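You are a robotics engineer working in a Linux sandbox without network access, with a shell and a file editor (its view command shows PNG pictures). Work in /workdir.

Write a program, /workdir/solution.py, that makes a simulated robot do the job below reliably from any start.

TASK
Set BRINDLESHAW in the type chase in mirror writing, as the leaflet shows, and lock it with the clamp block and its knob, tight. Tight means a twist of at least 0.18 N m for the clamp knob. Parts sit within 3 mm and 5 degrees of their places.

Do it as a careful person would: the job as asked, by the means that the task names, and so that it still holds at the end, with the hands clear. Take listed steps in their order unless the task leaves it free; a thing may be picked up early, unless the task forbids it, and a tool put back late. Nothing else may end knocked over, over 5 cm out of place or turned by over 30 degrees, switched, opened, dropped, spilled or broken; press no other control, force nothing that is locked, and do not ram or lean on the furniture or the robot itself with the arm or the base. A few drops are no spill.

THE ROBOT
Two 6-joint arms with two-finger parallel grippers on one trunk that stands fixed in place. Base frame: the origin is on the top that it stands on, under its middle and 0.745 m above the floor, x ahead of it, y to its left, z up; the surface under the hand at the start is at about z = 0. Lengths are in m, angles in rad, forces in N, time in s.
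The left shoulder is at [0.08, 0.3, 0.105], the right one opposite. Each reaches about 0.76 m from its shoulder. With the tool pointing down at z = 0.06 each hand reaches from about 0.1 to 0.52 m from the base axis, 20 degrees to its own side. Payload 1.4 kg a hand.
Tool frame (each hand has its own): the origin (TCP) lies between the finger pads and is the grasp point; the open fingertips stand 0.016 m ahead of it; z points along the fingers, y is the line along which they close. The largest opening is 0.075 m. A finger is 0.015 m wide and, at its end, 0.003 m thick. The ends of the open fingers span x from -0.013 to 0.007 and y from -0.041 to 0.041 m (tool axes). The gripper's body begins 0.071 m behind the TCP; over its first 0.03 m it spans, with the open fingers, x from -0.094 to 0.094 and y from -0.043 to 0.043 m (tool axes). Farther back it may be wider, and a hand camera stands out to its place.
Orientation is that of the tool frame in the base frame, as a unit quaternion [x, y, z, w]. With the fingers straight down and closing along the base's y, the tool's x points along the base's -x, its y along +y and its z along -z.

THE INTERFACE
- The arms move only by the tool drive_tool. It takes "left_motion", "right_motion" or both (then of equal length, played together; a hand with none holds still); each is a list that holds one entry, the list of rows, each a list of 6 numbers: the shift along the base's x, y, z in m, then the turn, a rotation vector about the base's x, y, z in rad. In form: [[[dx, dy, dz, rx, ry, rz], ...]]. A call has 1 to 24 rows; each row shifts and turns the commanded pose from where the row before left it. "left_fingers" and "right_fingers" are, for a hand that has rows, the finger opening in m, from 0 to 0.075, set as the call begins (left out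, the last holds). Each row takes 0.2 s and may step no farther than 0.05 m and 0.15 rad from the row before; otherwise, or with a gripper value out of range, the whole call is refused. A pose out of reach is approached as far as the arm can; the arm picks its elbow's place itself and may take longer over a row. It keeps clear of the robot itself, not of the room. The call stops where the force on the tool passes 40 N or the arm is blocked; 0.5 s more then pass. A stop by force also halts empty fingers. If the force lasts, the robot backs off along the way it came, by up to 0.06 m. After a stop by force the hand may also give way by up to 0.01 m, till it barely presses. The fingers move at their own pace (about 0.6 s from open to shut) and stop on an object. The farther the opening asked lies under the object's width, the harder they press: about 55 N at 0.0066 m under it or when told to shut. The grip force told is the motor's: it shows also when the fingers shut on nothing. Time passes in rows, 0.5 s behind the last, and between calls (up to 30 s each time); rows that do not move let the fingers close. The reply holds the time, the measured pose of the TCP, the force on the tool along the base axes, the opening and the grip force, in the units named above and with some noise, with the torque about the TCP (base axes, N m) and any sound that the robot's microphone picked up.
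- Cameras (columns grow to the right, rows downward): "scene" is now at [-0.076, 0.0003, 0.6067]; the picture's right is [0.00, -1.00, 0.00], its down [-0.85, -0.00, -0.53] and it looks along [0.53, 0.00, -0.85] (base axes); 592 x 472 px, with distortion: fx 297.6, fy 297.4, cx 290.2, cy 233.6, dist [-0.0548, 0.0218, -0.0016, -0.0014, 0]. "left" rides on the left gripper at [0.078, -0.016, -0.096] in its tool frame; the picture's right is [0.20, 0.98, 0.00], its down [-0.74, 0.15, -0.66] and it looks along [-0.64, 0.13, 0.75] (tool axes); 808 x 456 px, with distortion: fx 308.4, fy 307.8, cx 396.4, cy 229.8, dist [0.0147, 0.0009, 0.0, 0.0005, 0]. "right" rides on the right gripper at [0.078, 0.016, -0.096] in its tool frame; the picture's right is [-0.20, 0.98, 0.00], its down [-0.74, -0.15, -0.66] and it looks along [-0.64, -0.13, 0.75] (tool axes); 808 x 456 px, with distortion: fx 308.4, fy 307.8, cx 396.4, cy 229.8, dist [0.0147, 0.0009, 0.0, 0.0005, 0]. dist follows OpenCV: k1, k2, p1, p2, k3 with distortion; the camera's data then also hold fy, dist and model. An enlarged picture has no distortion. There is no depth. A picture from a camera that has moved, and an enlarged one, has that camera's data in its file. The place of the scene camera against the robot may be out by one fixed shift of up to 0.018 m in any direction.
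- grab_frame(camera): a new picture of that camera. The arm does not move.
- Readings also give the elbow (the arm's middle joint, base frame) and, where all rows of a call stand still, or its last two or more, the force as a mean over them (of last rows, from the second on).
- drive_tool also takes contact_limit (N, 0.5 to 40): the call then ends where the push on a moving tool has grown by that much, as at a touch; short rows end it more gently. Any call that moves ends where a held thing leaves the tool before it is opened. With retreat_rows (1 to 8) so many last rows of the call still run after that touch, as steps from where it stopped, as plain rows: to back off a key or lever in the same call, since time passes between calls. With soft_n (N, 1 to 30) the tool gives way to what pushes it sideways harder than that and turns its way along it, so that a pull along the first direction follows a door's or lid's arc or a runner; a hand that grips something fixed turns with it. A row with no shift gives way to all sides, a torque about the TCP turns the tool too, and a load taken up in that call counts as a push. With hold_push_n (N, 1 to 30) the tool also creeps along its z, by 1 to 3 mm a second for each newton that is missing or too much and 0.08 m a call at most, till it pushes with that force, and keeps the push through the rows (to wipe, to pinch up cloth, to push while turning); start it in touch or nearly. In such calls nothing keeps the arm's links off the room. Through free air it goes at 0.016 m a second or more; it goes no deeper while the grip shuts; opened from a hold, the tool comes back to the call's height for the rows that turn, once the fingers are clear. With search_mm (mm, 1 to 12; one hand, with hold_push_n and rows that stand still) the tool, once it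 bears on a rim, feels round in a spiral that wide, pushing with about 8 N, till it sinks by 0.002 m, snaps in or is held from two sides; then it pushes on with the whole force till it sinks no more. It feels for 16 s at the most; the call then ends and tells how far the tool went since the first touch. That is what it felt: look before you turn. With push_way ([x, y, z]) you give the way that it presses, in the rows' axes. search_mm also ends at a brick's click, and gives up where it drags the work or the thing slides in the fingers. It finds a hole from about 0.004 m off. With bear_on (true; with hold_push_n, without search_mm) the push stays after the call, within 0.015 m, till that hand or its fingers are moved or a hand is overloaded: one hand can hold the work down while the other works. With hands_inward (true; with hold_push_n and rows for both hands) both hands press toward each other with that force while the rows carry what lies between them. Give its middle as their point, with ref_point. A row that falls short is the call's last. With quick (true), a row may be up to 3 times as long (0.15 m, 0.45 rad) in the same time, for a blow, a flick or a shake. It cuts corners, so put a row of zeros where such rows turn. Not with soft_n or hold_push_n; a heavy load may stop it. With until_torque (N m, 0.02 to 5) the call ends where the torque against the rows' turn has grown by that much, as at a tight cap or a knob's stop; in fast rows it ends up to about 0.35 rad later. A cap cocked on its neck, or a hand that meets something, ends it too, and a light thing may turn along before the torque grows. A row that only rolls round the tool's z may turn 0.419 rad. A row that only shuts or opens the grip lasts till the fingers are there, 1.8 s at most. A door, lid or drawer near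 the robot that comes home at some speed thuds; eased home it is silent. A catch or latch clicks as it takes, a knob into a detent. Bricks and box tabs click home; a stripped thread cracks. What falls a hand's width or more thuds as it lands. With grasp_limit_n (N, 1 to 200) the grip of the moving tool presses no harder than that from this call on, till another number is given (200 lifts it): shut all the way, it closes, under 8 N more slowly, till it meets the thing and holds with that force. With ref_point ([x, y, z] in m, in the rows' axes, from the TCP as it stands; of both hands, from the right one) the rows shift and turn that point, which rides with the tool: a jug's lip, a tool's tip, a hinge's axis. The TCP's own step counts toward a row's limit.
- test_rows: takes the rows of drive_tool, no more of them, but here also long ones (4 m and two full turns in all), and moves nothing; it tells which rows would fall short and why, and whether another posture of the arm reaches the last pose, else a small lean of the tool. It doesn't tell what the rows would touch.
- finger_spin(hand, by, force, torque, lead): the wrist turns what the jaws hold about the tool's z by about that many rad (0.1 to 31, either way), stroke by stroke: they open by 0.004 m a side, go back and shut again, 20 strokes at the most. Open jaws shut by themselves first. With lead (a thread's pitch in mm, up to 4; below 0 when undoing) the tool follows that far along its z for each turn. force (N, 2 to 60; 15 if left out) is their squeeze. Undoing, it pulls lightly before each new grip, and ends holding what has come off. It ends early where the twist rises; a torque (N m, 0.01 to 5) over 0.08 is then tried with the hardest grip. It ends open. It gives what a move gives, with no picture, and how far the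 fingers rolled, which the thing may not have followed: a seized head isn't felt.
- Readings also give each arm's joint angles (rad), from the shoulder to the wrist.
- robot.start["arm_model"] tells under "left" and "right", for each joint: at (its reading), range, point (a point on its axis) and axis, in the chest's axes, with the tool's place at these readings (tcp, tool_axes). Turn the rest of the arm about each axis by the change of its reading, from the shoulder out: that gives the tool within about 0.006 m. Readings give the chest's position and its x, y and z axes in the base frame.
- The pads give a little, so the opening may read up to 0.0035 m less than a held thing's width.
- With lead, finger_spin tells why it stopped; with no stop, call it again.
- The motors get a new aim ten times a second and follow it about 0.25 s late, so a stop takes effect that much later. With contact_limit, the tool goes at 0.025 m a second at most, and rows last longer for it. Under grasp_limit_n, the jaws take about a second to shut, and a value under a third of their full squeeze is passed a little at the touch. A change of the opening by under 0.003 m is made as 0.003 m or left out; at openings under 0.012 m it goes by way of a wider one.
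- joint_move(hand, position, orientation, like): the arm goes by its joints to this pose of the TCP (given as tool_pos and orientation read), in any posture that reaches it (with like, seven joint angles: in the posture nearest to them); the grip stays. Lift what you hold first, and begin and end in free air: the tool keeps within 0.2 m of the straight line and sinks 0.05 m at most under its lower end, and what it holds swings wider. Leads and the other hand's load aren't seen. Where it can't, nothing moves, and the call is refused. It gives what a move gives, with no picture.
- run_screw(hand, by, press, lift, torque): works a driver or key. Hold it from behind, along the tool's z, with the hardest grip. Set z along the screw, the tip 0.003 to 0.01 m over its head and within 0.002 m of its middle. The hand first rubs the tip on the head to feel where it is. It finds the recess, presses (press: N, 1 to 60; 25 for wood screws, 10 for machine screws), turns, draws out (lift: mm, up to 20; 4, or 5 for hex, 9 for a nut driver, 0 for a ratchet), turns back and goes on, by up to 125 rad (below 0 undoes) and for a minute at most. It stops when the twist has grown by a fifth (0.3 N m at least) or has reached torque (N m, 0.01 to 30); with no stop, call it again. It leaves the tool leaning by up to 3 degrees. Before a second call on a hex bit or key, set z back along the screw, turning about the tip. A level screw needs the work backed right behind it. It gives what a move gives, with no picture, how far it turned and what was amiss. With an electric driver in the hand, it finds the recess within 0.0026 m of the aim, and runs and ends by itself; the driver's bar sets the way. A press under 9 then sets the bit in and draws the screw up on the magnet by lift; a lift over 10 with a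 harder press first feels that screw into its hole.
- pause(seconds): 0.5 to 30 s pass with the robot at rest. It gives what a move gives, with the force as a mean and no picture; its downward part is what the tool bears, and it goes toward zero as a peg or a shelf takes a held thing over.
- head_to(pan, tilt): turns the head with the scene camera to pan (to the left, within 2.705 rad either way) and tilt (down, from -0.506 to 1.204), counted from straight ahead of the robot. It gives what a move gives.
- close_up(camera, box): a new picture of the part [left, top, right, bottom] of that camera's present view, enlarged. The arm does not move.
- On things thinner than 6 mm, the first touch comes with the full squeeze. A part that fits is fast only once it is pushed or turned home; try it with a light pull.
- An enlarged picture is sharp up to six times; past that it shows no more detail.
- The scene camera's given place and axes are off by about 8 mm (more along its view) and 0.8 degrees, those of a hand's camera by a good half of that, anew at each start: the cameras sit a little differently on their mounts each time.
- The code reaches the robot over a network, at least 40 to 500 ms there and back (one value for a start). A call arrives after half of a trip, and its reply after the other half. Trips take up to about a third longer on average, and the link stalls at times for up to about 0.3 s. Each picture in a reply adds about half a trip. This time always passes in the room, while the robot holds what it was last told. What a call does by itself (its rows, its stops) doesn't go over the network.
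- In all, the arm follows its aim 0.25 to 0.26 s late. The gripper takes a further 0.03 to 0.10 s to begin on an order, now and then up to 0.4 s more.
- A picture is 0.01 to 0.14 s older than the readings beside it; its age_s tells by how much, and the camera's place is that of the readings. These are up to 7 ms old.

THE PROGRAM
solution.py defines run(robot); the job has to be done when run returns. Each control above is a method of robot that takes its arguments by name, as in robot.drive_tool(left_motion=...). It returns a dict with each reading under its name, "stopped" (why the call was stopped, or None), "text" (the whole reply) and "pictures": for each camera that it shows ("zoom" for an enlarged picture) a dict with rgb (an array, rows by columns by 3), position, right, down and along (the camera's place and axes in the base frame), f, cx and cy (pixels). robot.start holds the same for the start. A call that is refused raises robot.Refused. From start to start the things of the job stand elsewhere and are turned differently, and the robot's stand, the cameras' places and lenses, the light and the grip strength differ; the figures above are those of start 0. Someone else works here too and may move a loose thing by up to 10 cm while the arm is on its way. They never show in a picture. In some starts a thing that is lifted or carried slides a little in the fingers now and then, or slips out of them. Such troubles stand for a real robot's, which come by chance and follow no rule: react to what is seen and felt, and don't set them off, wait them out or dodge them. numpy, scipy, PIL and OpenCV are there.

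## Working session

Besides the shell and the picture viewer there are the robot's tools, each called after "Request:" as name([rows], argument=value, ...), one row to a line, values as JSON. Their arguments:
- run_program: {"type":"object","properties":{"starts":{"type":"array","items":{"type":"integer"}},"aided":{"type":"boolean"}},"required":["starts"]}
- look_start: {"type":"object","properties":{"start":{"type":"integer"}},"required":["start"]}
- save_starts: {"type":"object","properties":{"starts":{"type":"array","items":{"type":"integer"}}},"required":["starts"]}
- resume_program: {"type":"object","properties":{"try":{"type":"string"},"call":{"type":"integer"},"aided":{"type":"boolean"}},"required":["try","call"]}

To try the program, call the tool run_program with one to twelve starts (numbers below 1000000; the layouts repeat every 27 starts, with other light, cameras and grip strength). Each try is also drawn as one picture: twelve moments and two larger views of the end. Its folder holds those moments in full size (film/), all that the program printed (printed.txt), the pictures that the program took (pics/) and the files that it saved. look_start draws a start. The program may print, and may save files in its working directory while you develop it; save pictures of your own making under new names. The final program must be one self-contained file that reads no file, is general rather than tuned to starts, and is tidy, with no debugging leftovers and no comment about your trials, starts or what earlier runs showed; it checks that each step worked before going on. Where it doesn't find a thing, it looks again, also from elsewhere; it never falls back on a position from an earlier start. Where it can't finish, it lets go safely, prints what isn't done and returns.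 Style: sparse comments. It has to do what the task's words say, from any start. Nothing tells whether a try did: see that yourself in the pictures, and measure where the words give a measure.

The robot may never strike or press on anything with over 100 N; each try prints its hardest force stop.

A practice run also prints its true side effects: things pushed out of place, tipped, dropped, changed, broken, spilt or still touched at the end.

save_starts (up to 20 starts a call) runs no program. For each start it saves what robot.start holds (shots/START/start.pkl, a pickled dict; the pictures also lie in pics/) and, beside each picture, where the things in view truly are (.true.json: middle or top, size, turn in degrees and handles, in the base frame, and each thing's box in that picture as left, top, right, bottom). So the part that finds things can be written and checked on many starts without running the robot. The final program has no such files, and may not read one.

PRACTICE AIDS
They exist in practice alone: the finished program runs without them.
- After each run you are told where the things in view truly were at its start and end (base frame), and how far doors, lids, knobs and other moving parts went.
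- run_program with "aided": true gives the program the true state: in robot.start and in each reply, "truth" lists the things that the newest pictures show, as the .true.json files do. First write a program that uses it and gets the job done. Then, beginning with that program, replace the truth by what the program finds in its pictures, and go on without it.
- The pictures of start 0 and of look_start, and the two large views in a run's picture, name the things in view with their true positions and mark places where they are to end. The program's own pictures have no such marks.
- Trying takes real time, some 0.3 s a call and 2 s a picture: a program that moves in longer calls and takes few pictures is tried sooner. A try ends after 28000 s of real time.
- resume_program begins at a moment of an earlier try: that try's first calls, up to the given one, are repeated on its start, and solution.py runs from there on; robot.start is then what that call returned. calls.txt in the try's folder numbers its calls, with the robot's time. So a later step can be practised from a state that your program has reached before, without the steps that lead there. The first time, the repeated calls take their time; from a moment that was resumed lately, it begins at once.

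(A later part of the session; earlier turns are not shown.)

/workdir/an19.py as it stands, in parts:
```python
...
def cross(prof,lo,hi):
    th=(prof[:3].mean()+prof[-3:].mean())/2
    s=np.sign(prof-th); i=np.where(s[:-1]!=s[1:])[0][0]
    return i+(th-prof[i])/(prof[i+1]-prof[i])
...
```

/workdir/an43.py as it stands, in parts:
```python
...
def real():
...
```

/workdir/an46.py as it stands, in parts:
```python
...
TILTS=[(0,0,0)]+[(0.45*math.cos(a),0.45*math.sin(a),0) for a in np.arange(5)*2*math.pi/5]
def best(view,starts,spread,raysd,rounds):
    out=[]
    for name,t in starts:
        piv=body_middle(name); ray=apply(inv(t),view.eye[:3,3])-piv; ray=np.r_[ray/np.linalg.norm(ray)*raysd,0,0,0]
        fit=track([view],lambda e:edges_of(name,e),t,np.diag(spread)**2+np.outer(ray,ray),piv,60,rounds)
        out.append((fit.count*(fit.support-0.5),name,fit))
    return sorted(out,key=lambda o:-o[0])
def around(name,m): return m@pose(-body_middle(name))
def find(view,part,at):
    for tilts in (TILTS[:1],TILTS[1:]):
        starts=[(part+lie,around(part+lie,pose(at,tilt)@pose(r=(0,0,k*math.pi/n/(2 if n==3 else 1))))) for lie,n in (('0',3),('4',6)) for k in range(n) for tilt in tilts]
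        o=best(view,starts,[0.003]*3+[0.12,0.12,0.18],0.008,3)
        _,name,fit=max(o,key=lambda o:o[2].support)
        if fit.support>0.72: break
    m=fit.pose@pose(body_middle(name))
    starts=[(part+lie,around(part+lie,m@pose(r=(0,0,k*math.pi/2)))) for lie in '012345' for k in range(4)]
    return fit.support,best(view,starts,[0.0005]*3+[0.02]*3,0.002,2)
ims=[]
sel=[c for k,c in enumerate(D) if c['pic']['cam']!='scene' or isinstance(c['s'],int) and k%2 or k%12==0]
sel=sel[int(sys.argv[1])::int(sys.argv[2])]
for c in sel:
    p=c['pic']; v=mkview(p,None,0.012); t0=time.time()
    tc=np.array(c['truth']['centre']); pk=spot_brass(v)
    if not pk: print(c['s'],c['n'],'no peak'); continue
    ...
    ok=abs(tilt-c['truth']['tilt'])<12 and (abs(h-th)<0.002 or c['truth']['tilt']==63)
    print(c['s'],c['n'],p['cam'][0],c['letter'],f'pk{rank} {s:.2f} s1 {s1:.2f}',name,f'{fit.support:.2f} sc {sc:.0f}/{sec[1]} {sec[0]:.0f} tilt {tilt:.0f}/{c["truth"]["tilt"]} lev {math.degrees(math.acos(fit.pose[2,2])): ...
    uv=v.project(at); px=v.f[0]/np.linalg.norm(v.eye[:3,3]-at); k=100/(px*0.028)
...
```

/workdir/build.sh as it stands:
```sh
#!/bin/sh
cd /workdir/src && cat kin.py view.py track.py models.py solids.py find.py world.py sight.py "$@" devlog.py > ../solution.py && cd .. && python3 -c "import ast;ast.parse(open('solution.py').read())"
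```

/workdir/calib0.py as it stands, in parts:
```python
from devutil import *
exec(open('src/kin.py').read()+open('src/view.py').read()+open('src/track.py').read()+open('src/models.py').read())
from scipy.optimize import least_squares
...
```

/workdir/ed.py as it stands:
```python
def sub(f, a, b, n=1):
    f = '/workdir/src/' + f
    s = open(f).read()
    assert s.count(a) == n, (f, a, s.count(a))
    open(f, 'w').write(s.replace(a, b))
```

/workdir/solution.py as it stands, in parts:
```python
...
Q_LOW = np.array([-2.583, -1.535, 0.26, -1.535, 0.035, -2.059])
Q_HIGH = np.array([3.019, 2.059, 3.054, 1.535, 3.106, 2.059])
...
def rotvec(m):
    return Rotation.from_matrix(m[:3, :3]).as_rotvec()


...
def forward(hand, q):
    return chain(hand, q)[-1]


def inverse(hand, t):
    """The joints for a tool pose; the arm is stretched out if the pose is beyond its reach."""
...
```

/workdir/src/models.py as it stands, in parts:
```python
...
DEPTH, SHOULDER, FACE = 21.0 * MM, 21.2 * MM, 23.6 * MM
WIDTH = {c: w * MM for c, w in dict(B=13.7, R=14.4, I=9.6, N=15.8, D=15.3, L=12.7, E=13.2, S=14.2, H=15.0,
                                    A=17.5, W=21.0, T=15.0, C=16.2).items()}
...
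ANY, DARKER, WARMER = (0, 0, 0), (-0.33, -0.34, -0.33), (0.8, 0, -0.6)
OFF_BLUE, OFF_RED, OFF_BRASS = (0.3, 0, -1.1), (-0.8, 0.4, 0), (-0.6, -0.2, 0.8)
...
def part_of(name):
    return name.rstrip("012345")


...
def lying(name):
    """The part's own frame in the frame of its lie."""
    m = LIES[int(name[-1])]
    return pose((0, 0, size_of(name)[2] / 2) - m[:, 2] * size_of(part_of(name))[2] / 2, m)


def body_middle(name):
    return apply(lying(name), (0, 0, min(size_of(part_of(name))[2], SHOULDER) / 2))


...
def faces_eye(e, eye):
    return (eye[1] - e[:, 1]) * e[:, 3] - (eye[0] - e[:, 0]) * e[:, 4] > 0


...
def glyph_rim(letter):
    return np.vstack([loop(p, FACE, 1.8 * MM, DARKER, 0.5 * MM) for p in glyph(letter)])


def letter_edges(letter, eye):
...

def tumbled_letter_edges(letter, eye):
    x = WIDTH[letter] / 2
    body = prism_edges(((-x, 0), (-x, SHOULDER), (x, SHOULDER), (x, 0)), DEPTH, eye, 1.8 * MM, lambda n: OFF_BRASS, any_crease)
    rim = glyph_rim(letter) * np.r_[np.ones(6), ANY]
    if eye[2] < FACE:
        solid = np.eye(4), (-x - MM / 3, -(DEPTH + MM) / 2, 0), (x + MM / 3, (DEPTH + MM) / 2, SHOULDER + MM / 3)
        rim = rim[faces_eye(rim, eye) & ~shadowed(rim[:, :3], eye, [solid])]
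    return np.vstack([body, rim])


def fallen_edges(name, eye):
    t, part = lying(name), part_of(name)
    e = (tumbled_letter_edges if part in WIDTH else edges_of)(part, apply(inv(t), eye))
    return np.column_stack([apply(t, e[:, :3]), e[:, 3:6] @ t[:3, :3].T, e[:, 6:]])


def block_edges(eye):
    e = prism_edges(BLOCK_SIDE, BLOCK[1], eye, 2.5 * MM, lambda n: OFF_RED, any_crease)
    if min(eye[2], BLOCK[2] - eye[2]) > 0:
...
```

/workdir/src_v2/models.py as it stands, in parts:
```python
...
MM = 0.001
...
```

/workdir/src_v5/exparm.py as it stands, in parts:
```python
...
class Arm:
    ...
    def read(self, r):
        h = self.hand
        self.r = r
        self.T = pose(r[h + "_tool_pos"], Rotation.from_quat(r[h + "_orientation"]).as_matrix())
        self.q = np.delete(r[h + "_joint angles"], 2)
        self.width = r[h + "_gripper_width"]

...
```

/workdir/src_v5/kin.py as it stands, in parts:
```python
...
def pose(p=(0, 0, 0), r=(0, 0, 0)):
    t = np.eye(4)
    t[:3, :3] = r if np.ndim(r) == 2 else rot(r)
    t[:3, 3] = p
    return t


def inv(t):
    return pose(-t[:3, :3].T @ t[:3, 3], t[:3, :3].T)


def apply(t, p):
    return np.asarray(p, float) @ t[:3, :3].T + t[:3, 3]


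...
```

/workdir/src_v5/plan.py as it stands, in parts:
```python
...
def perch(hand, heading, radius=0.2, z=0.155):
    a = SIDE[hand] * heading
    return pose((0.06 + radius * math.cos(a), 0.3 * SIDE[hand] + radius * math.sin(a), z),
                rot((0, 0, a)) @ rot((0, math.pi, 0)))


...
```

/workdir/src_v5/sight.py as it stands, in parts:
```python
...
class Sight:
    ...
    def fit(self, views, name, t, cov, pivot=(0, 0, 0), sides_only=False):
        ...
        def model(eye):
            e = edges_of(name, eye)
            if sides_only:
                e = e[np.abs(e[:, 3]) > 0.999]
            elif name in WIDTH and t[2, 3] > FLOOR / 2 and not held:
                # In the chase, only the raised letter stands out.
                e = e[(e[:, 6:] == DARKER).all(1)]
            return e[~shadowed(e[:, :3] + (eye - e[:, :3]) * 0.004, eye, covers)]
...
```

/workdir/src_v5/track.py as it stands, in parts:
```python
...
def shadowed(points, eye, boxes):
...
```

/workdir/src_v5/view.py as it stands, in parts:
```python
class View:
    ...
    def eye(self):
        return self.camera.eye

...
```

View /workdir/v/a0.png

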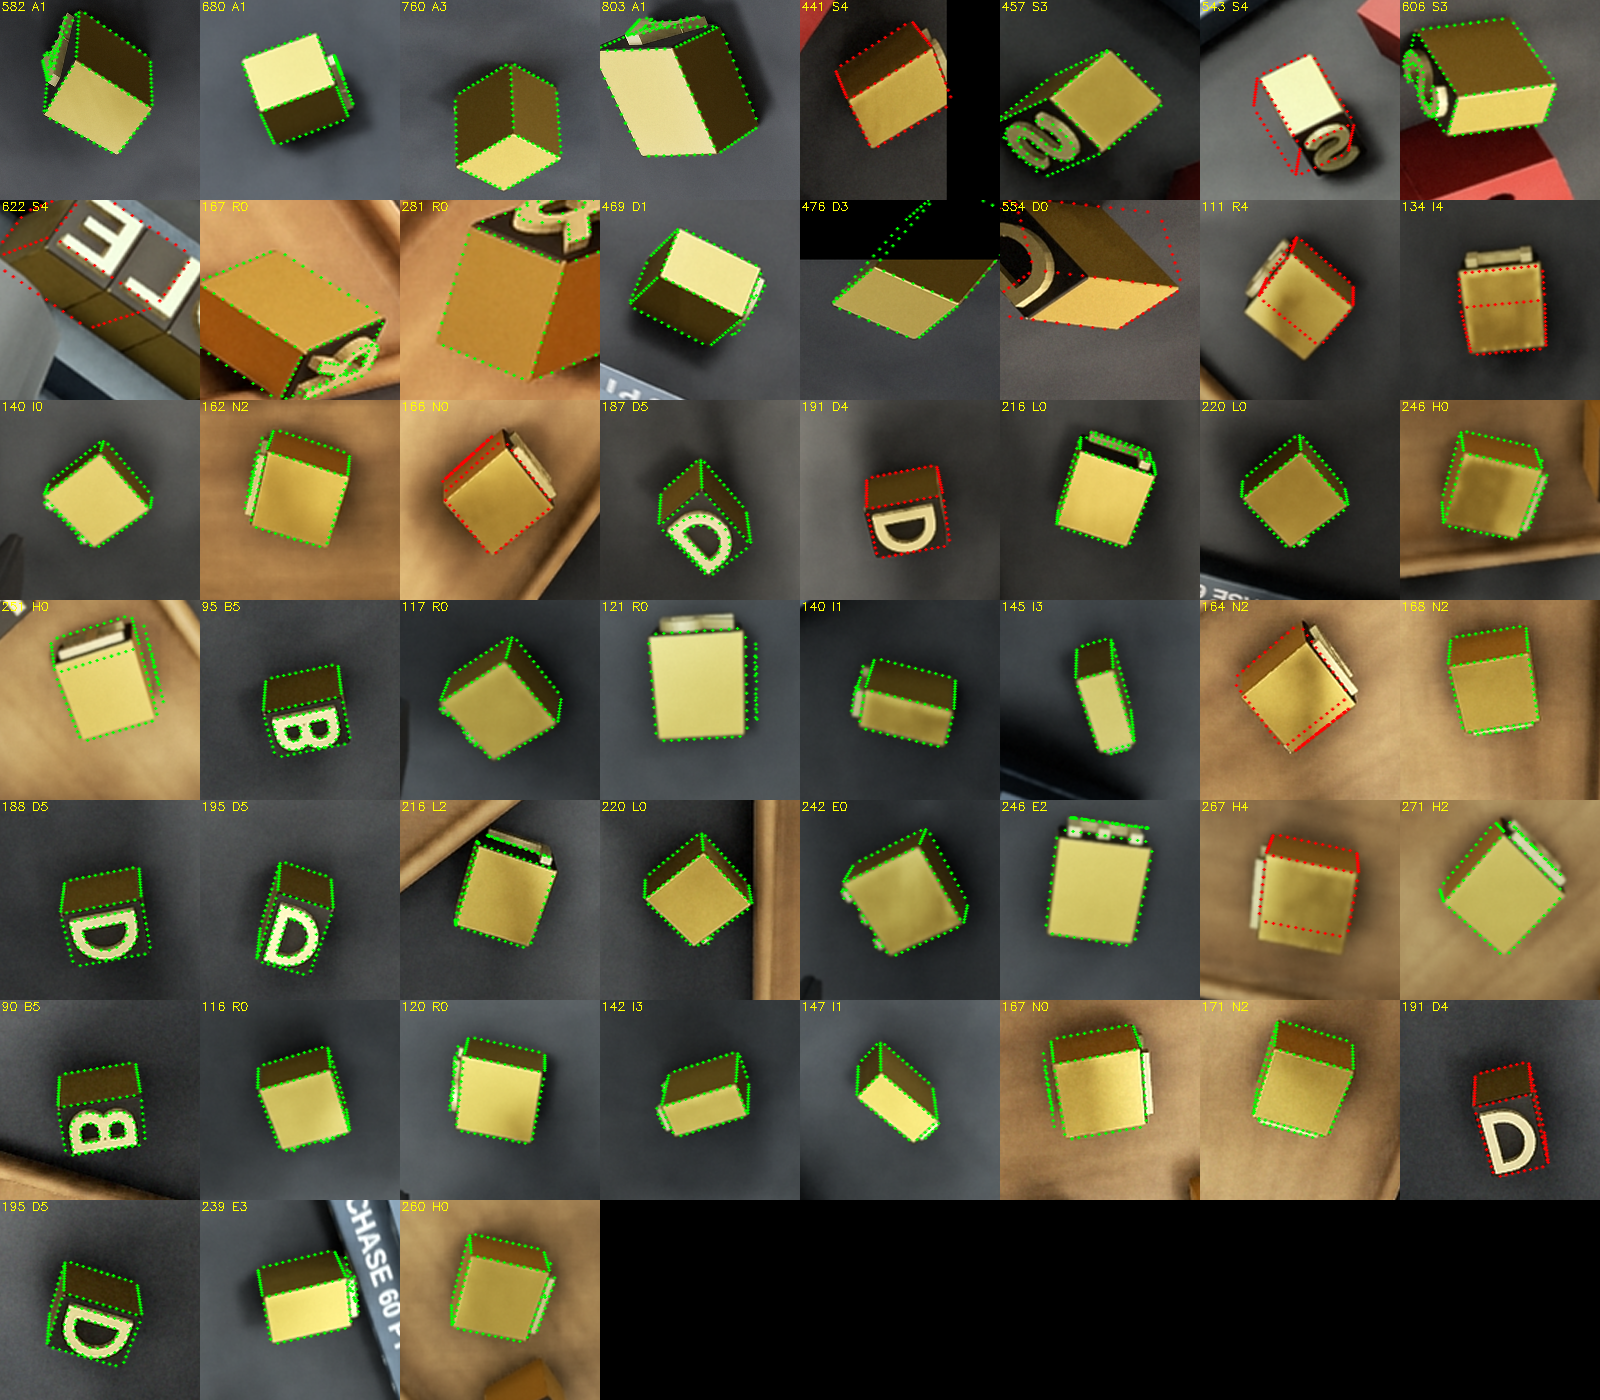

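```bash
cd /workdir && python3 - <<'E'
from ed import sub
sub('models.py','''    return np.vstack([body, rim])


def fallen_edges(name, eye):
    t, part = lying(name), part_of(name)
    e = (tumbled_letter_edges if part in WIDTH else edges_of)(part, apply(inv(t), eye))
    return np.column_stack([apply(t, e[:, :3]), e[:, 3:6] @ t[:3, :3].T, e[:, 6:]])
''','''    return np.vstack([body, rim])


def fallen_edges(name, eye):
    """Samples that crowd together in the picture are thinned out, so that the lies can be compared."""
    t, part = lying(name), part_of(name)
    e = (tumbled_letter_edges if part in WIDTH else edges_of)(part, apply(inv(t), eye))
    e = np.column_stack([apply(t, e[:, :3]), e[:, 3:6] @ t[:3, :3].T, e[:, 6:]])
    flat = np.cross(e[:, :3], eye) / np.linalg.norm(eye)
    return e[~np.tril(np.linalg.norm(flat[:, None] - flat, axis=2) < 0.7 * MM, -1).any(1)]
''')
s=open('an46.py').read()
a=s.index('def find('); b=s.index('ims=[]')
s=s[:a]+'''def find(view,part,at):
    res=[]
    for tilts,sd in ((TILTS[:1],0.03),(TILTS[1:],0.15)):
        o=[]
        for lie,n,lies in (('0',12,'02'),('4',6,'1345')):
            starts=[(part+lie,around(part+lie,pose(at,tilt)@pose(r=(0,0,k*math.pi/6)))) for k in range(n) for tilt in tilts]
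            _,name,fit=best(view,starts,[0.003]*3+[sd,sd,0.18],0.008,3)[0]
            m=fit.pose@pose(body_middle(name))
            starts=[(part+l,around(part+l,m@pose(r=(0,0,k*math.pi/2)))) for l in lies for k in range(0,4,1 if lie=='0' else 2)]
            o+=best(view,starts,[0.0007]*3+[0.015,0.015,0.03],0.003,2)
        res+=[(s-5*(sd>0.1),n,f) for s,n,f in o]
        res.sort(key=lambda o:-o[0])
        if res[0][2].support>0.75: break
    return sd,res
'''+s[b:]
s=s.replace("fit.support-0.5)","fit.support-0.55)").replace("    print(c['s'],c['n'],p['cam'][0]","    if not ok or fit.support<0.75 or sc-sec[0]<3: print(c['s'],c['n'],p['cam'][0]")
open('an46.py','w').write(s)
E
(OMP_NUM_THREADS=1 python3 an46.py 0 2 > o0.txt &  OMP_NUM_THREADS=1 python3 an46.py 1 2 > o1.txt; wait); cat o0.txt o1.txt
```

```text
019_start2 760 l A pk0 0.65 s1 0.03 A1 0.96 sc 16/A4 16 tilt 86/90 lev 4  1.3s
020_start9 441 r S pk0 0.59 s1 0.03 S4 0.94 sc 17/S1 17 tilt 176/90 lev 4 BAD 1.4s
020_start9 543 s S pk2 0.32 s1 0.15 S1 0.75 sc 18/S1 10 tilt 91/90 lev 1  5.5s
020_start9 606 l S pk1 0.63 s1 0.15 S3 0.72 sc 19/S4 16 tilt 91/90 lev 3  7.3s
020_start9 622 s S pk1 0.41 s1 0.15 S0 0.57 sc 2/S4 2 tilt 90/90 lev 0 BAD 7.8s
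020_start17 469 s D pk0 0.67 s1 0.03 D1 0.88 sc 33/D4 33 tilt 89/90 lev 1  2.1s
020_start17 476 l D pk0 0.61 s1 0.03 D1 0.98 sc 20/D4 19 tilt 90/90 lev 2  1.4s
020_start17 554 r D pk0 0.55 s1 0.15 D2 0.56 sc 0/D0 -1 tilt 88/90 lev 5 BAD 10.2s
1 134 l I pk0 0.68 s1 0.15 I2 0.81 sc 13/I0 13 tilt 86/90 lev 11  5.1s
1 162 r N pk0 0.67 s1 0.03 N0 0.88 sc 25/N2 23 tilt 90/90 lev 3  1.3s
1 187 r D pk0 0.31 s1 0.03 D4 0.93 sc 34/D1 32 tilt 174/0 lev 6 BAD 0.9s
1 191 r D pk1 0.45 s1 0.03 D4 0.82 sc 19/D3 17 tilt 177/0 lev 3 BAD 1.0s
1 220 r L pk0 0.65 s1 0.03 L0 0.93 sc 27/L2 25 tilt 87/90 lev 5  1.1s
1 251 l H pk1 0.55 s1 0.15 H0 0.70 sc 16/H2 13 tilt 89/90 lev 1  6.1s
5 95 r B pk0 0.50 s1 0.03 B4 0.79 sc 17/B1 14 tilt 175/0 lev 5 BAD 1.5s
5 140 l I pk1 0.80 s1 0.03 I3 0.95 sc 21/I4 19 tilt 90/90 lev 3  1.3s
5 145 l I pk1 0.57 s1 0.03 I3 0.79 sc 20/I4 19 tilt 89/90 lev 4  1.2s
5 188 r D pk0 0.50 s1 0.03 D4 0.84 sc 25/D3 22 tilt 176/0 lev 4 BAD 1.2s
5 195 r D pk2 0.39 s1 0.03 D4 0.89 sc 30/D1 28 tilt 175/0 lev 5 BAD 1.3s
5 220 r L pk0 0.76 s1 0.03 L0 0.92 sc 33/L0 30 tilt 87/90 lev 5  1.1s
5 267 l H pk0 0.69 s1 0.03 H0 0.82 sc 19/H0 18 tilt 86/90 lev 5  1.1s
7 90 r B pk0 0.49 s1 0.03 B4 0.87 sc 22/B3 21 tilt 178/0 lev 2 BAD 1.6s
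7 142 l I pk0 0.78 s1 0.03 I3 0.91 sc 32/I4 31 tilt 90/90 lev 1  1.5s
7 147 l I pk0 0.69 s1 0.03 I1 0.88 sc 29/I4 27 tilt 89/90 lev 1  1.3s
7 167 r N pk0 0.67 s1 0.03 N2 0.82 sc 24/N0 23 tilt 90/90 lev 0  1.2s
7 191 r D pk0 0.35 s1 0.03 D4 0.87 sc 27/D3 16 tilt 178/0 lev 2 BAD 1.1s
7 195 r D pk0 0.49 s1 0.03 D4 0.84 sc 26/D3 23 tilt 178/0 lev 2 BAD 1.3s
7 260 l H pk0 0.66 s1 0.03 H2 0.88 sc 26/H2 25 tilt 89/90 lev 2  1.3s
019_start2 652 l A pk1 0.49 s1 0.15 A3 0.50 sc -4/A4 -4 tilt 92/90 lev 3  11.5s
020_start9 440 r S pk0 0.71 s1 0.03 S1 0.88 sc 20/S1 18 tilt 88/90 lev 2  1.0s
020_start9 607 l S pk0 0.64 s1 0.15 S3 0.74 sc 22/S4 18 tilt 90/90 lev 2  12.6s
020_start13 255 r R pk0 0.21 s1 0.15 R2 0.41 sc -4/R0 -5 tilt 90/63 lev 2 BAD 7.0s
020_start17 377 s D pk0 0.66 s1 0.03 D1 0.87 sc 32/D4 32 tilt 89/90 lev 1  1.5s
020_start17 475 l D pk0 0.64 s1 0.03 D3 0.96 sc 35/D4 33 tilt 90/90 lev 2  2.1s
020_start17 522 l D pk0 0.37 s1 0.03 D4 0.98 sc 12/D3 12 tilt 175/90 lev 5 BAD 1.3s
1 97 s B pk0 0.43 s1 0.03 B4 0.91 sc 31/B3 24 tilt 179/0 lev 1 BAD 1.3s
1 146 s I pk0 0.42 s1 0.15 I2 0.71 sc 14/I0 11 tilt 87/90 lev 3  5.8s
1 164 r N pk0 0.58 s1 0.15 N0 0.69 sc 14/N0 13 tilt 88/90 lev 2  7.1s
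1 189 r D pk0 0.38 s1 0.03 D4 0.88 sc 29/D3 27 tilt 176/0 lev 4 BAD 1.2s
1 197 s D pk0 0.55 s1 0.03 D4 0.82 sc 24/D3 19 tilt 179/0 lev 1 BAD 1.2s
1 257 s H pk0 0.53 s1 0.03 H2 0.86 sc 31/H2 28 tilt 90/90 lev 2  1.4s
5 100 s B pk0 0.61 s1 0.03 B4 0.87 sc 28/B3 23 tilt 178/0 lev 2 BAD 1.5s
5 119 l R pk0 0.52 s1 0.03 R0 0.78 sc 16/R0 14 tilt 91/90 lev 3  1.3s
5 142 l I pk1 0.65 s1 0.03 I4 0.75 sc 8/I3 4 tilt 176/90 lev 4 BAD 1.1s
5 151 s I pk0 0.72 s1 0.03 I3 0.76 sc 19/I4 19 tilt 88/90 lev 2  1.0s
5 174 s N pk0 0.54 s1 0.15 N0 0.71 sc 20/N0 16 tilt 89/90 lev 1  7.3s
5 191 r D pk1 0.43 s1 0.03 D4 0.91 sc 32/D1 30 tilt 176/0 lev 4 BAD 1.4s
5 201 s D pk2 0.50 s1 0.03 D4 0.89 sc 30/D1 26 tilt 177/0 lev 3 BAD 1.4s
5 218 r L pk0 0.69 s1 0.03 L2 0.86 sc 21/L0 19 tilt 88/90 lev 4  1.1s
5 226 s L pk0 0.78 s1 0.15 L0 0.70 sc 17/L0 15 tilt 89/90 lev 1  6.1s
5 244 l E pk0 0.76 s1 0.03 E2 0.80 sc 21/E0 20 tilt 86/90 lev 4  1.1s
5 269 l H pk0 0.66 s1 0.15 H0 0.83 sc 17/H4 14 tilt 112/90 lev 22 BAD 7.0s
7 96 s B pk0 0.41 s1 0.03 B4 0.83 sc 24/B3 20 tilt 179/0 lev 1 BAD 1.4s
7 144 l I pk1 0.73 s1 0.03 I4 0.77 sc 18/I3 16 tilt 176/90 lev 4 BAD 1.2s
7 153 s I pk0 0.70 s1 0.03 I1 0.90 sc 27/I4 24 tilt 90/90 lev 1  1.1s
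7 193 r D pk0 0.43 s1 0.03 D4 0.88 sc 30/D3 28 tilt 177/0 lev 3 BAD 1.4s
7 201 s D pk0 0.43 s1 0.03 D4 0.90 sc 29/D1 27 tilt 179/0 lev 1 BAD 1.1s
```

View /workdir/v/a1.png

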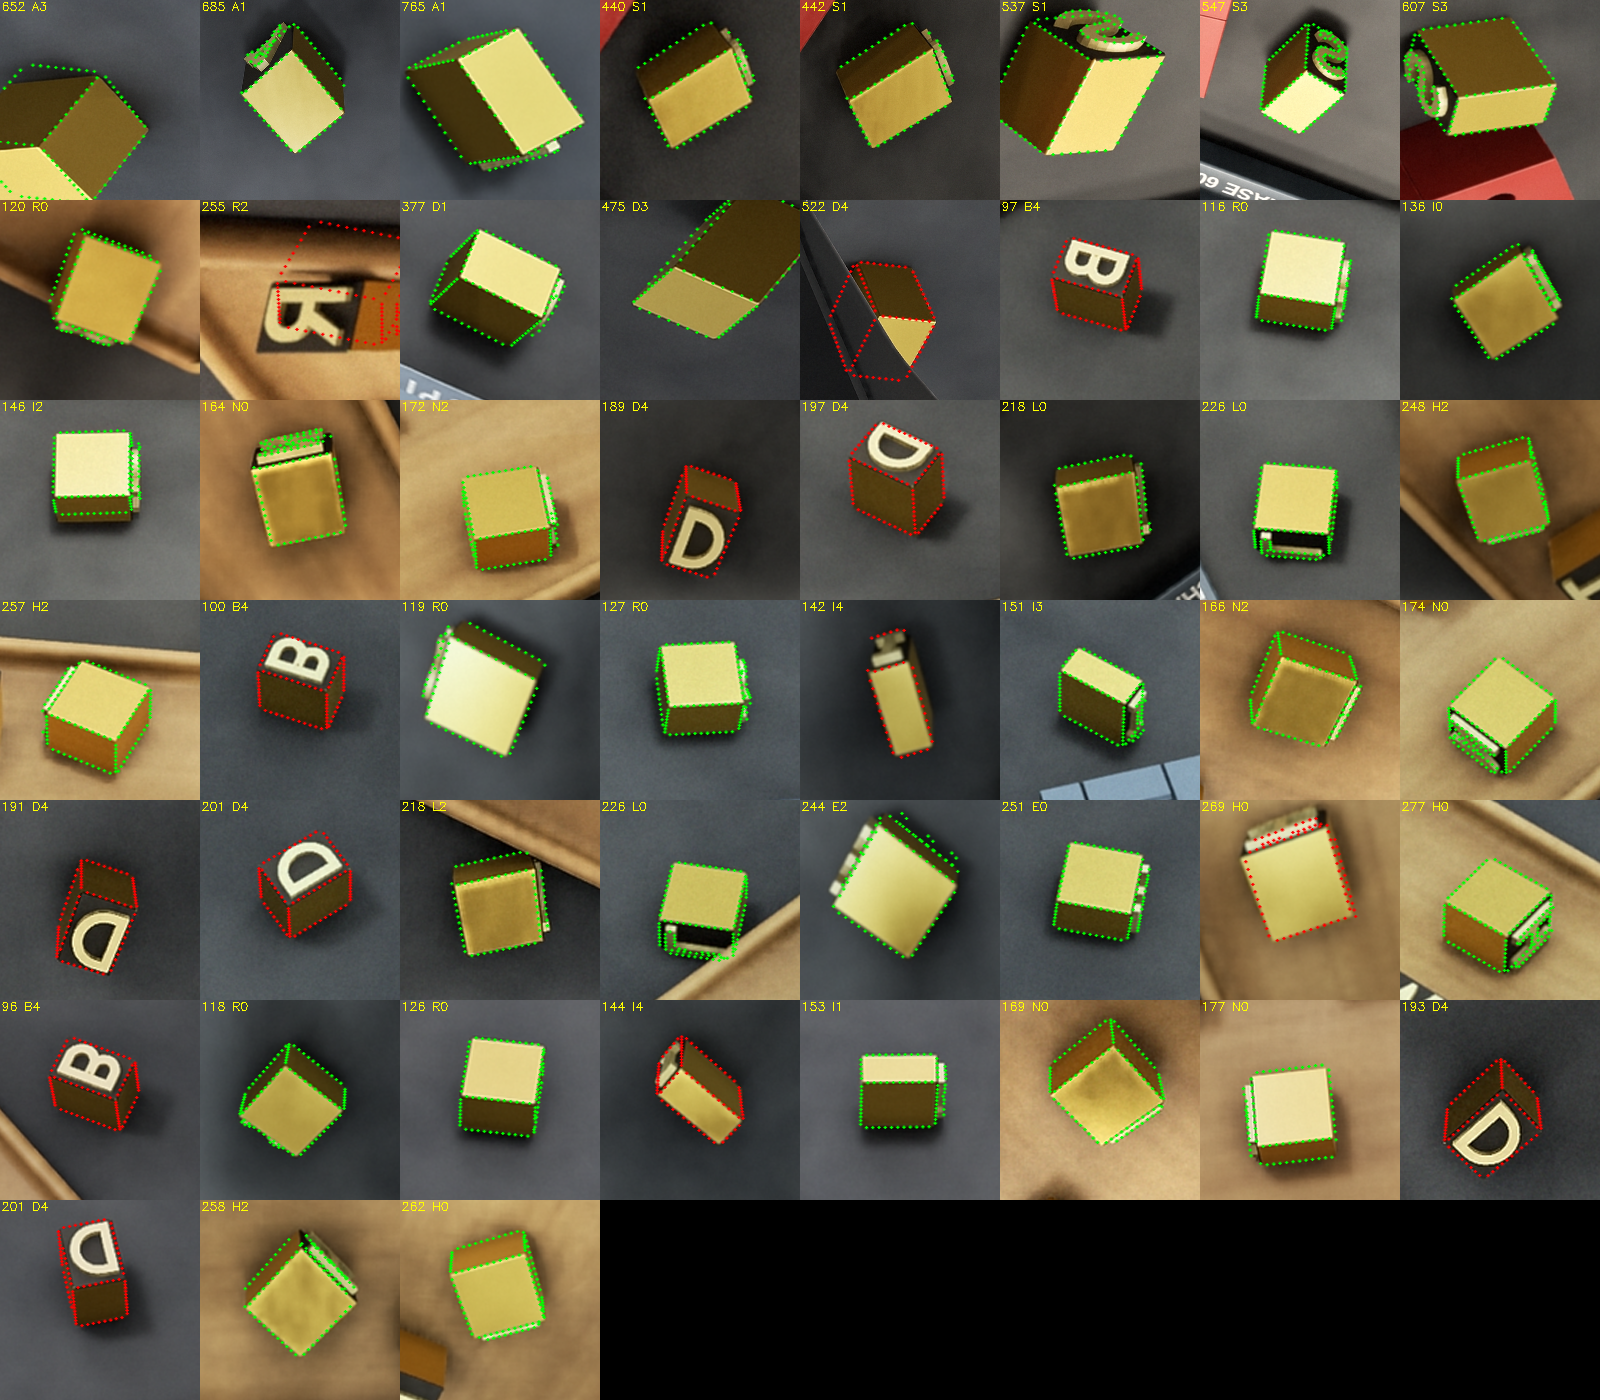

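```bash
cd /workdir && python3 - <<'E'
from ed import sub
s=open('src/models.py').read()
a=s.index('    rim = glyph_rim(letter) * np.r_'); b=s.index('def fallen_edges')
s=s[:a]+'''    if eye[2] > 0.6 * np.linalg.norm(eye):
        return np.vstack([body, raised(letter_edges(letter, eye))])
    # From the side, the nearest walls of the raised letter show as a light strip.
    rim = glyph_rim(letter)
    p = (rim[:, 0] + 1j * rim[:, 1]) * np.exp(-1j * math.atan2(eye[1], eye[0]))
    rim = rim[faces_eye(rim, eye) & ~((np.abs(p.imag - p.imag[:, None]) < MM) & (p.real - p.real[:, None] > 1.5 * MM)).any(1)]
    strip = np.vstack([rim * np.repeat((1, 1, -1), 3), rim - (FACE - SHOULDER) * np.eye(9)[2]])
    solid = np.eye(4), (-x, -DEPTH / 2, 0), (x, DEPTH / 2, SHOULDER - MM / 10)
    return np.vstack([body, strip[~shadowed(strip[:, :3], eye, [solid])]])


'''+s[b:]
s=s.replace('''def tumbled_letter_edges(''','''def raised(e):
    return e[(e[:, 6:] == DARKER).all(1)]


def tumbled_letter_edges(''')
open('src/models.py','w').write(s)
sub('sight.py','e = e[(e[:, 6:] == DARKER).all(1)]','e = raised(e)')
s=open('an46.py').read()
s=s.replace("range(0,4,1 if lie=='0' else 2)","range(4)").replace("or fit.support<0.75 or sc-sec[0]<3","or fit.support<0.7 or sc-sec[0]<2")
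open('an46.py','w').write(s)
E
(OMP_NUM_THREADS=1 python3 an46.py 0 2 > o0.txt &  OMP_NUM_THREADS=1 python3 an46.py 1 2 > o1.txt; wait); cat o0.txt o1.txt
```

```text
019_start2 582 r A pk0 0.74 s1 0.03 A3 0.79 sc 24/A3 22 tilt 92/90 lev 3  2.5s
019_start2 760 l A pk0 0.65 s1 0.03 A1 0.96 sc 16/A4 16 tilt 86/90 lev 4  1.3s
019_start2 803 r A pk0 0.58 s1 0.03 A4 0.77 sc 20/A3 20 tilt 178/90 lev 2 BAD 2.6s
020_start9 441 r S pk0 0.59 s1 0.03 S4 0.94 sc 17/S3 17 tilt 176/90 lev 4 BAD 1.7s
020_start9 543 s S pk2 0.32 s1 0.15 S4 0.70 sc 10/S1 9 tilt 179/90 lev 1 BAD 7.1s
020_start9 622 s S pk1 0.41 s1 0.15 S4 0.64 sc 7/S3 7 tilt 179/90 lev 1 BAD 9.3s
020_start13 167 s R pk0 0.57 s1 0.15 R0 0.78 sc 16/R0 15 tilt 91/63 lev 28 BAD 7.0s
020_start13 281 s R pk0 0.40 s1 0.15 R0 0.77 sc 15/R0 13 tilt 91/63 lev 26 BAD 8.7s
020_start17 469 s D pk0 0.67 s1 0.03 D1 0.90 sc 33/D1 33 tilt 91/90 lev 1  1.5s
020_start17 476 l D pk0 0.61 s1 0.03 D1 0.98 sc 20/D4 19 tilt 90/90 lev 2  1.9s
020_start17 554 r D pk0 0.55 s1 0.15 D2 0.56 sc 0/D2 -2 tilt 88/90 lev 5 BAD 12.1s
1 162 r N pk0 0.67 s1 0.03 N0 0.81 sc 21/N2 20 tilt 94/90 lev 4  1.3s
1 166 r N pk0 0.56 s1 0.03 N0 0.83 sc 19/N0 19 tilt 93/90 lev 4  1.5s
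1 220 r L pk0 0.65 s1 0.03 L0 0.93 sc 27/L2 26 tilt 87/90 lev 5  1.4s
5 140 l I pk1 0.80 s1 0.03 I3 0.95 sc 21/I4 19 tilt 90/90 lev 3  1.2s
5 145 l I pk1 0.57 s1 0.03 I3 0.79 sc 20/I4 19 tilt 89/90 lev 4  1.3s
5 271 l H pk1 0.67 s1 0.15 H2 0.80 sc 12/H0 11 tilt 98/90 lev 9  6.7s
7 142 l I pk0 0.78 s1 0.03 I1 0.91 sc 32/I4 31 tilt 90/90 lev 1  1.4s
7 147 l I pk0 0.69 s1 0.03 I1 0.88 sc 29/I4 27 tilt 89/90 lev 1  1.5s
7 191 r D pk0 0.35 s1 0.03 D5 0.78 sc 29/D4 27 tilt 2/0 lev 2  1.3s
019_start2 652 l A pk1 0.49 s1 0.15 A0 0.42 sc -12/A0 -12 tilt 124/90 lev 36 BAD 11.3s
019_start2 685 r A pk0 0.61 s1 0.03 A4 0.82 sc 17/A1 17 tilt 177/90 lev 3 BAD 2.0s
020_start9 537 r S pk0 0.47 s1 0.03 S4 0.79 sc 21/S3 20 tilt 178/90 lev 2 BAD 2.9s
020_start9 547 r S pk0 0.35 s1 0.03 S4 0.86 sc 27/S3 26 tilt 177/90 lev 3 BAD 2.3s
020_start9 607 l S pk0 0.64 s1 0.15 S4 0.73 sc 17/S3 15 tilt 177/90 lev 3 BAD 11.9s
020_start13 255 r R pk0 0.21 s1 0.15 R4 0.44 sc -4/R3 -6 tilt 180/63 lev 0 BAD 7.0s
020_start17 377 s D pk0 0.66 s1 0.03 D4 0.91 sc 32/D1 31 tilt 179/90 lev 1 BAD 1.9s
020_start17 522 l D pk0 0.37 s1 0.03 D5 0.98 sc 12/D4 12 tilt 5/90 lev 5 BAD 1.3s
1 146 s I pk0 0.42 s1 0.15 I2 0.68 sc 10/I0 10 tilt 89/90 lev 1  6.0s
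1 197 s D pk0 0.55 s1 0.03 D4 0.82 sc 24/D5 22 tilt 179/0 lev 1 BAD 1.5s
1 257 s H pk0 0.53 s1 0.03 H0 0.85 sc 30/H2 28 tilt 90/90 lev 2  1.3s
5 142 l I pk1 0.65 s1 0.15 I3 0.90 sc 17/I4 15 tilt 86/90 lev 7  6.6s
5 244 l E pk0 0.76 s1 0.03 E2 0.86 sc 21/E2 19 tilt 86/90 lev 4  1.1s
7 144 l I pk1 0.73 s1 0.03 I4 0.77 sc 18/I1 18 tilt 176/90 lev 4 BAD 1.4s
7 153 s I pk0 0.70 s1 0.03 I4 0.93 sc 24/I1 23 tilt 178/90 lev 2 BAD 1.1s
```

View /workdir/v/a0.png

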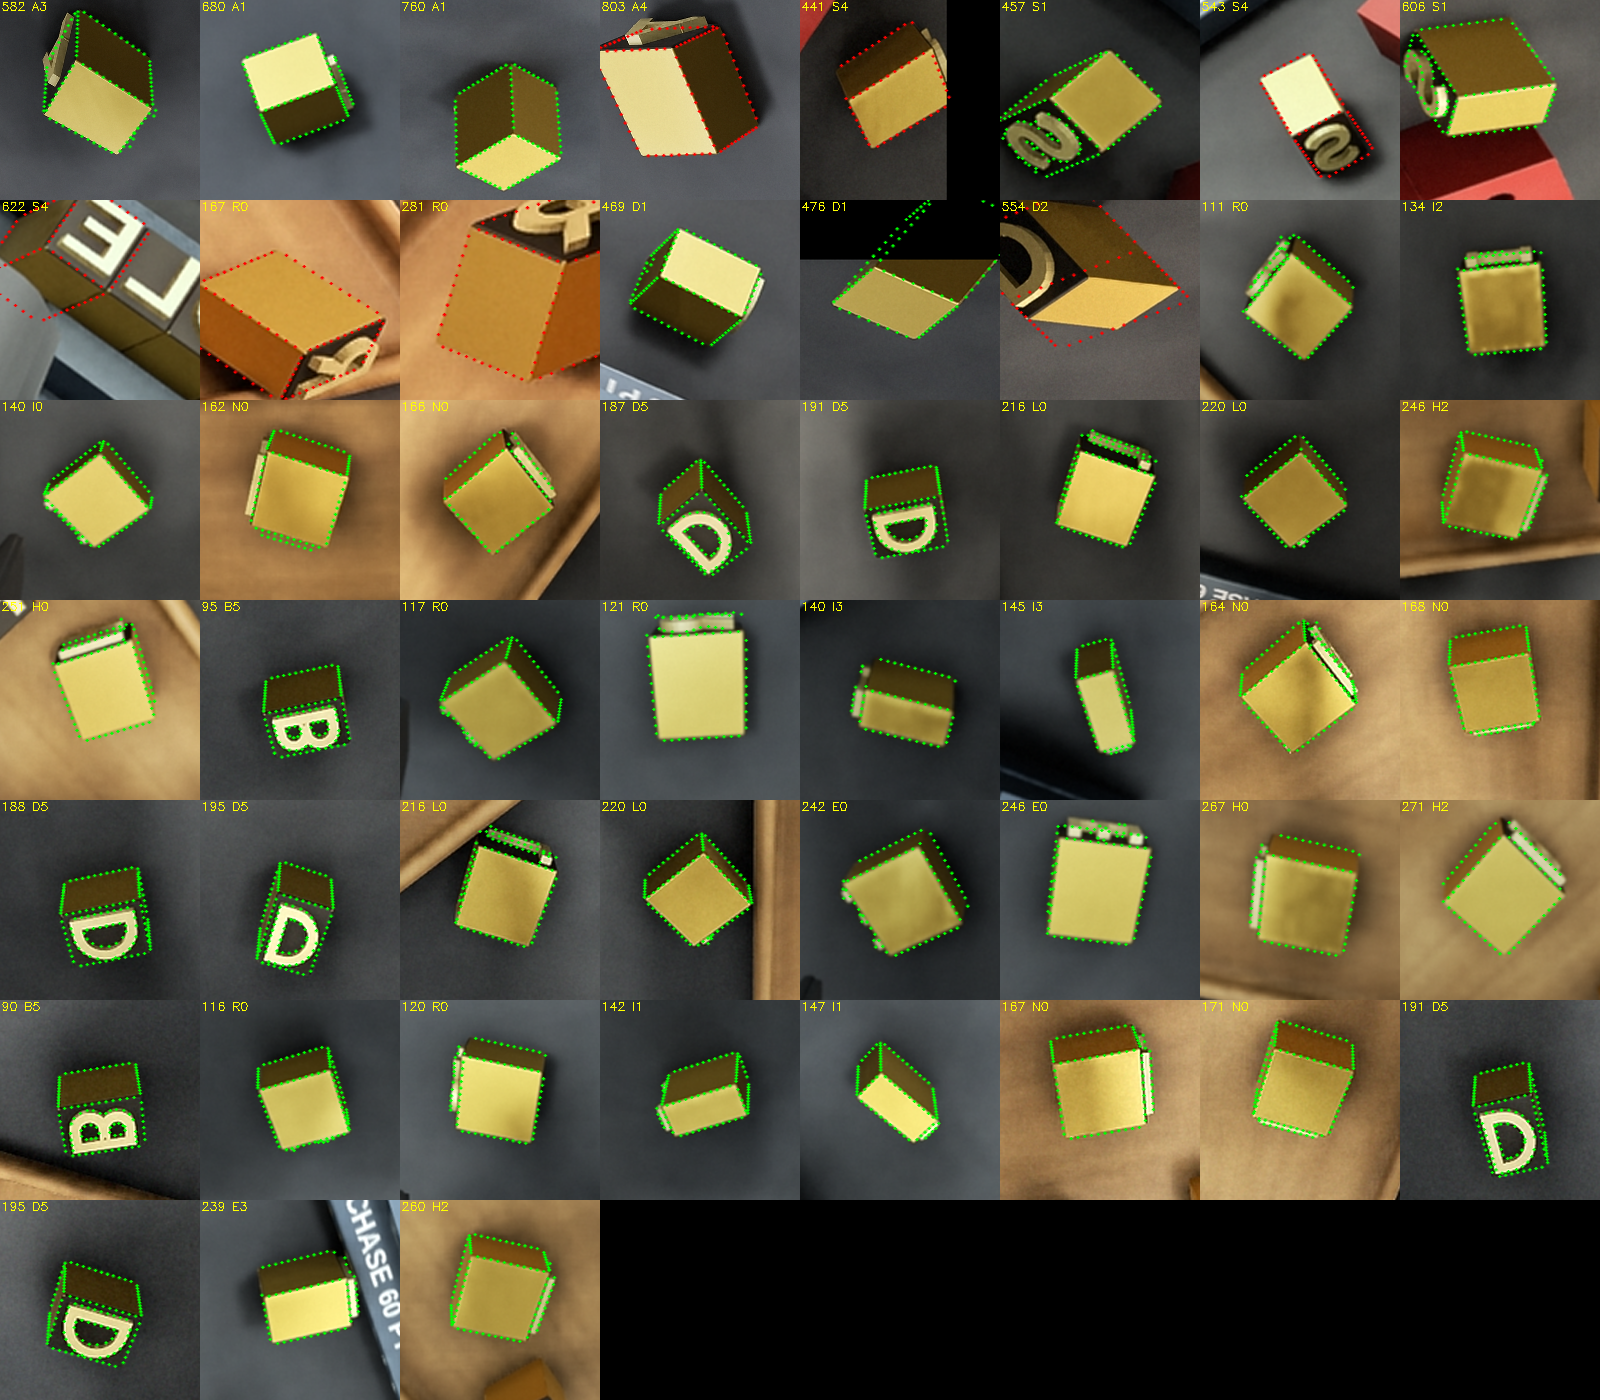

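```bash
cd /workdir && python3 - <<'E'
from ed import sub
sub('models.py','''    if eye[2] > 0.6 * np.linalg.norm(eye):
        return np.vstack([body, raised(letter_edges(letter, eye))])
    # From the side, the nearest walls of the raised letter show as a light strip.
    rim = glyph_rim(letter)
''','''    rim = glyph_rim(letter)
    if eye[2] > FACE + 0.25 * np.linalg.norm(eye):
        return np.vstack([body, rim * np.repeat((1, 1, 0), 3)])
    # From the side, the nearest walls of the raised letter show as a light strip.
''')
sub('models.py','''DEPTH, eye, 1.8 * MM, lambda n: OFF_BRASS, any_crease)''','''DEPTH, eye, 1.8 * MM,
                       lambda n: ANY if n[2] > 0.5 else OFF_BRASS, any_crease)''')
sub('models.py','''def raised(e):
    return e[(e[:, 6:] == DARKER).all(1)]


''','')
sub('sight.py','e = raised(e)','e = e[(e[:, 6:] == DARKER).all(1)]')
s=open('an46.py').read()
s=s.replace("fit.support-0.55)","fit.support-0.5)").replace(" or fit.support<0.7 or sc-sec[0]<2"," or fit.support<0.7")
open('an46.py','w').write(s)
E
(OMP_NUM_THREADS=1 python3 an46.py 0 2 > o0.txt &  OMP_NUM_THREADS=1 python3 an46.py 1 2 > o1.txt; wait); cat o0.txt o1.txt; python3 mont.py v/a.png 1 0.62 v/a0.png v/a1.png
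```

```text
020_start9 441 r S pk0 0.59 s1 0.03 S4 0.94 sc 20/S3 19 tilt 176/90 lev 4 BAD 1.5s
020_start9 543 s S pk2 0.32 s1 0.15 S1 0.69 sc 20/S4 13 tilt 90/90 lev 0  7.0s
020_start9 622 s S pk1 0.41 s1 0.15 S4 0.64 sc 12/S3 11 tilt 179/90 lev 1 BAD 8.4s
020_start17 554 r D pk0 0.55 s1 0.15 D0 0.58 sc 9/D0 3 tilt 92/90 lev 4 BAD 9.9s
1 187 r D pk0 0.31 s1 0.03 D4 0.93 sc 39/D5 36 tilt 174/0 lev 6 BAD 1.4s
019_start2 652 l A pk1 0.49 s1 0.15 A2 0.46 sc -7/A0 -9 tilt 100/90 lev 36 BAD 11.8s
020_start13 255 r R pk0 0.21 s1 0.15 R2 0.59 sc 1/R4 -2 tilt 91/63 lev 16 BAD 6.4s
020_start17 522 l D pk0 0.37 s1 0.03 D5 0.99 sc 14/D4 13 tilt 5/90 lev 5 BAD 1.7s
1 146 s I pk0 0.42 s1 0.15 I2 0.69 sc 15/I0 12 tilt 90/90 lev 0  4.8s
5 142 l I pk1 0.65 s1 0.03 I4 0.75 sc 10/I3 8 tilt 176/90 lev 4 BAD 1.0s
7 153 s I pk0 0.70 s1 0.03 I4 0.93 sc 28/I1 27 tilt 178/90 lev 2 BAD 1.1s
```

View /workdir/v/a.png

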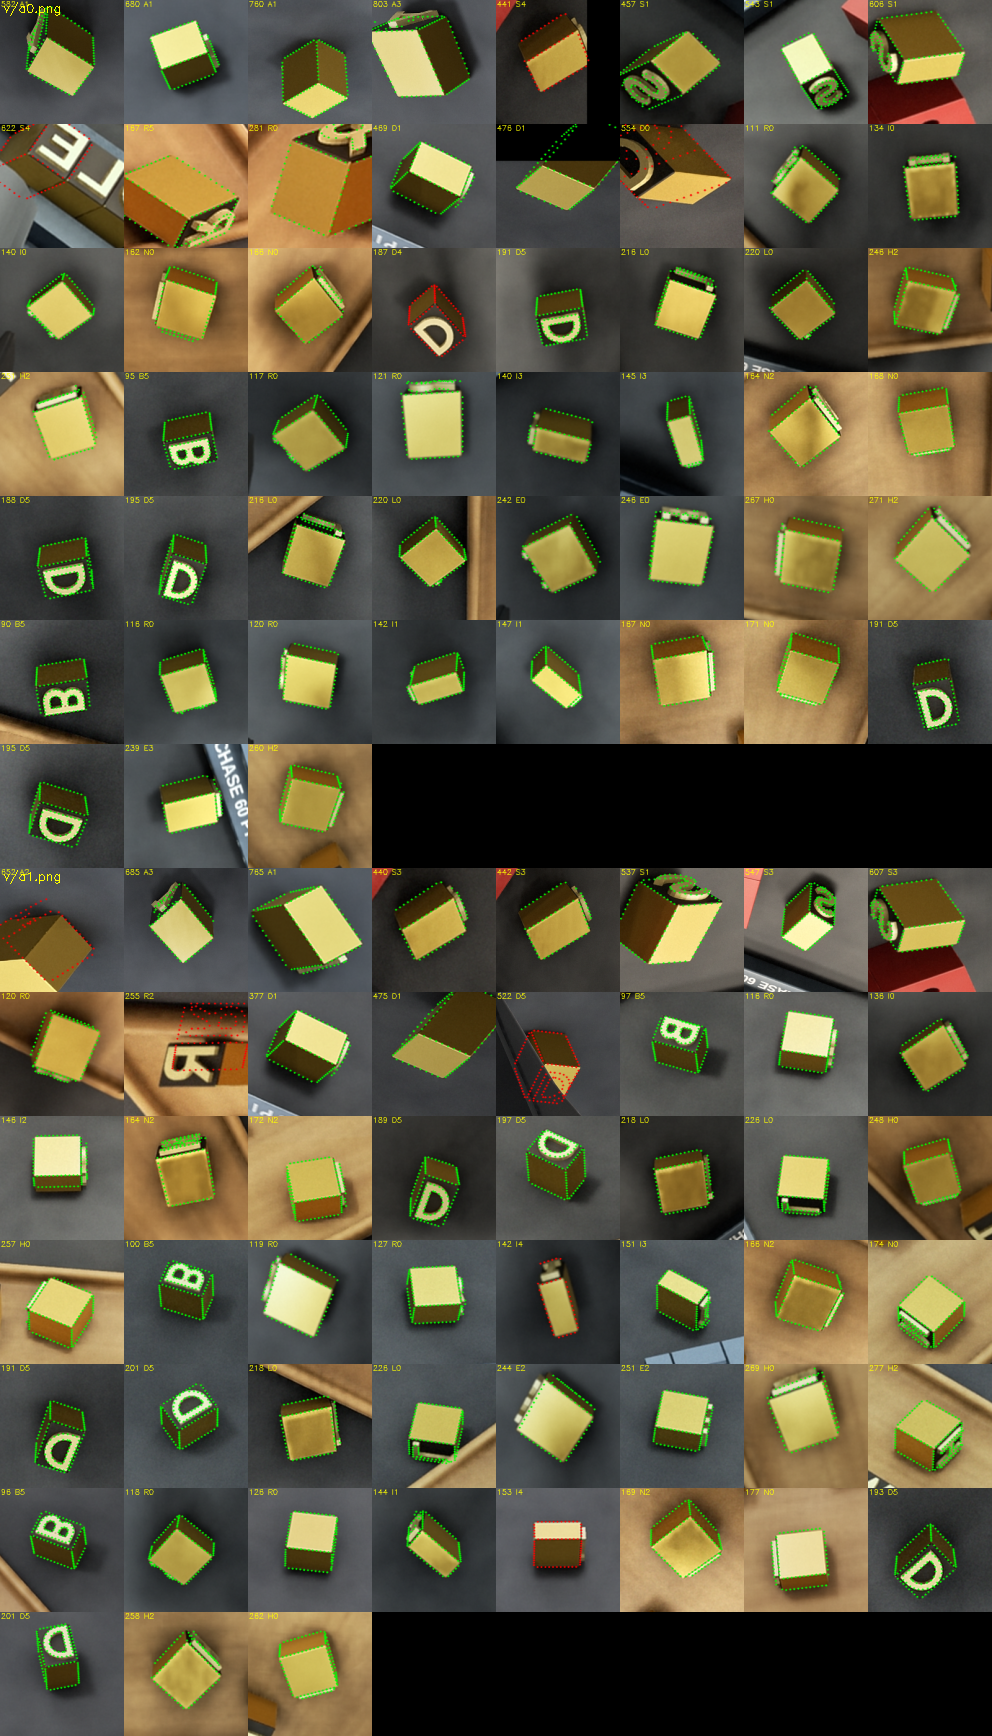

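```bash
cd /workdir && cp solution.py sol_dev020.py && cat > src/e10.py <<'E'

import pickle
def run(robot):
    rng = np.random.default_rng(1)
    out = []
    h = "right"
    q0 = np.delete(robot.start[h + "_joint angles"], 2)
    while len(out) < 700:
        heading, radius, z = rng.uniform(-2.0, 1.6), rng.uniform(0.08, 0.26), rng.uniform(0.02, 0.10)
        t = perch(h, heading, radius, z) @ pose(r=(0, 0, rng.uniform(-2, 2))) @ pose(r=(0, rng.choice([0, 0, -0.35, 0.3, 0.63, -0.63]), 0))
        q = inverse(h, t)
        if (q < Q_LOW + 0.04).any() or (q > Q_HIGH - 0.04).any():
            continue
        mid = inverse(h, perch(h, heading, 0.25, 0.15))
        qs = [*np.linspace(q0, mid, 6), *np.linspace(mid, q, 7)[1:]]
        ts = [forward(h, a) for a in qs]
        rows = [np.r_[b[:3, 3] - a[:3, 3], rotvec(b[:3, :3] @ a[:3, :3].T)].tolist() for a, b in zip(ts, ts[1:])]
        try:
            r = robot.test_rows(right_motion=[rows])["text"]
        except robot.Refused as e:
            r = "REFUSED " + str(e)
        out.append((q, qs, r))
    pickle.dump(out, open("tr.pkl", "wb"))
    print(len(out))
E
./build.sh plan.py e10.py
```

```text
(no output)
```

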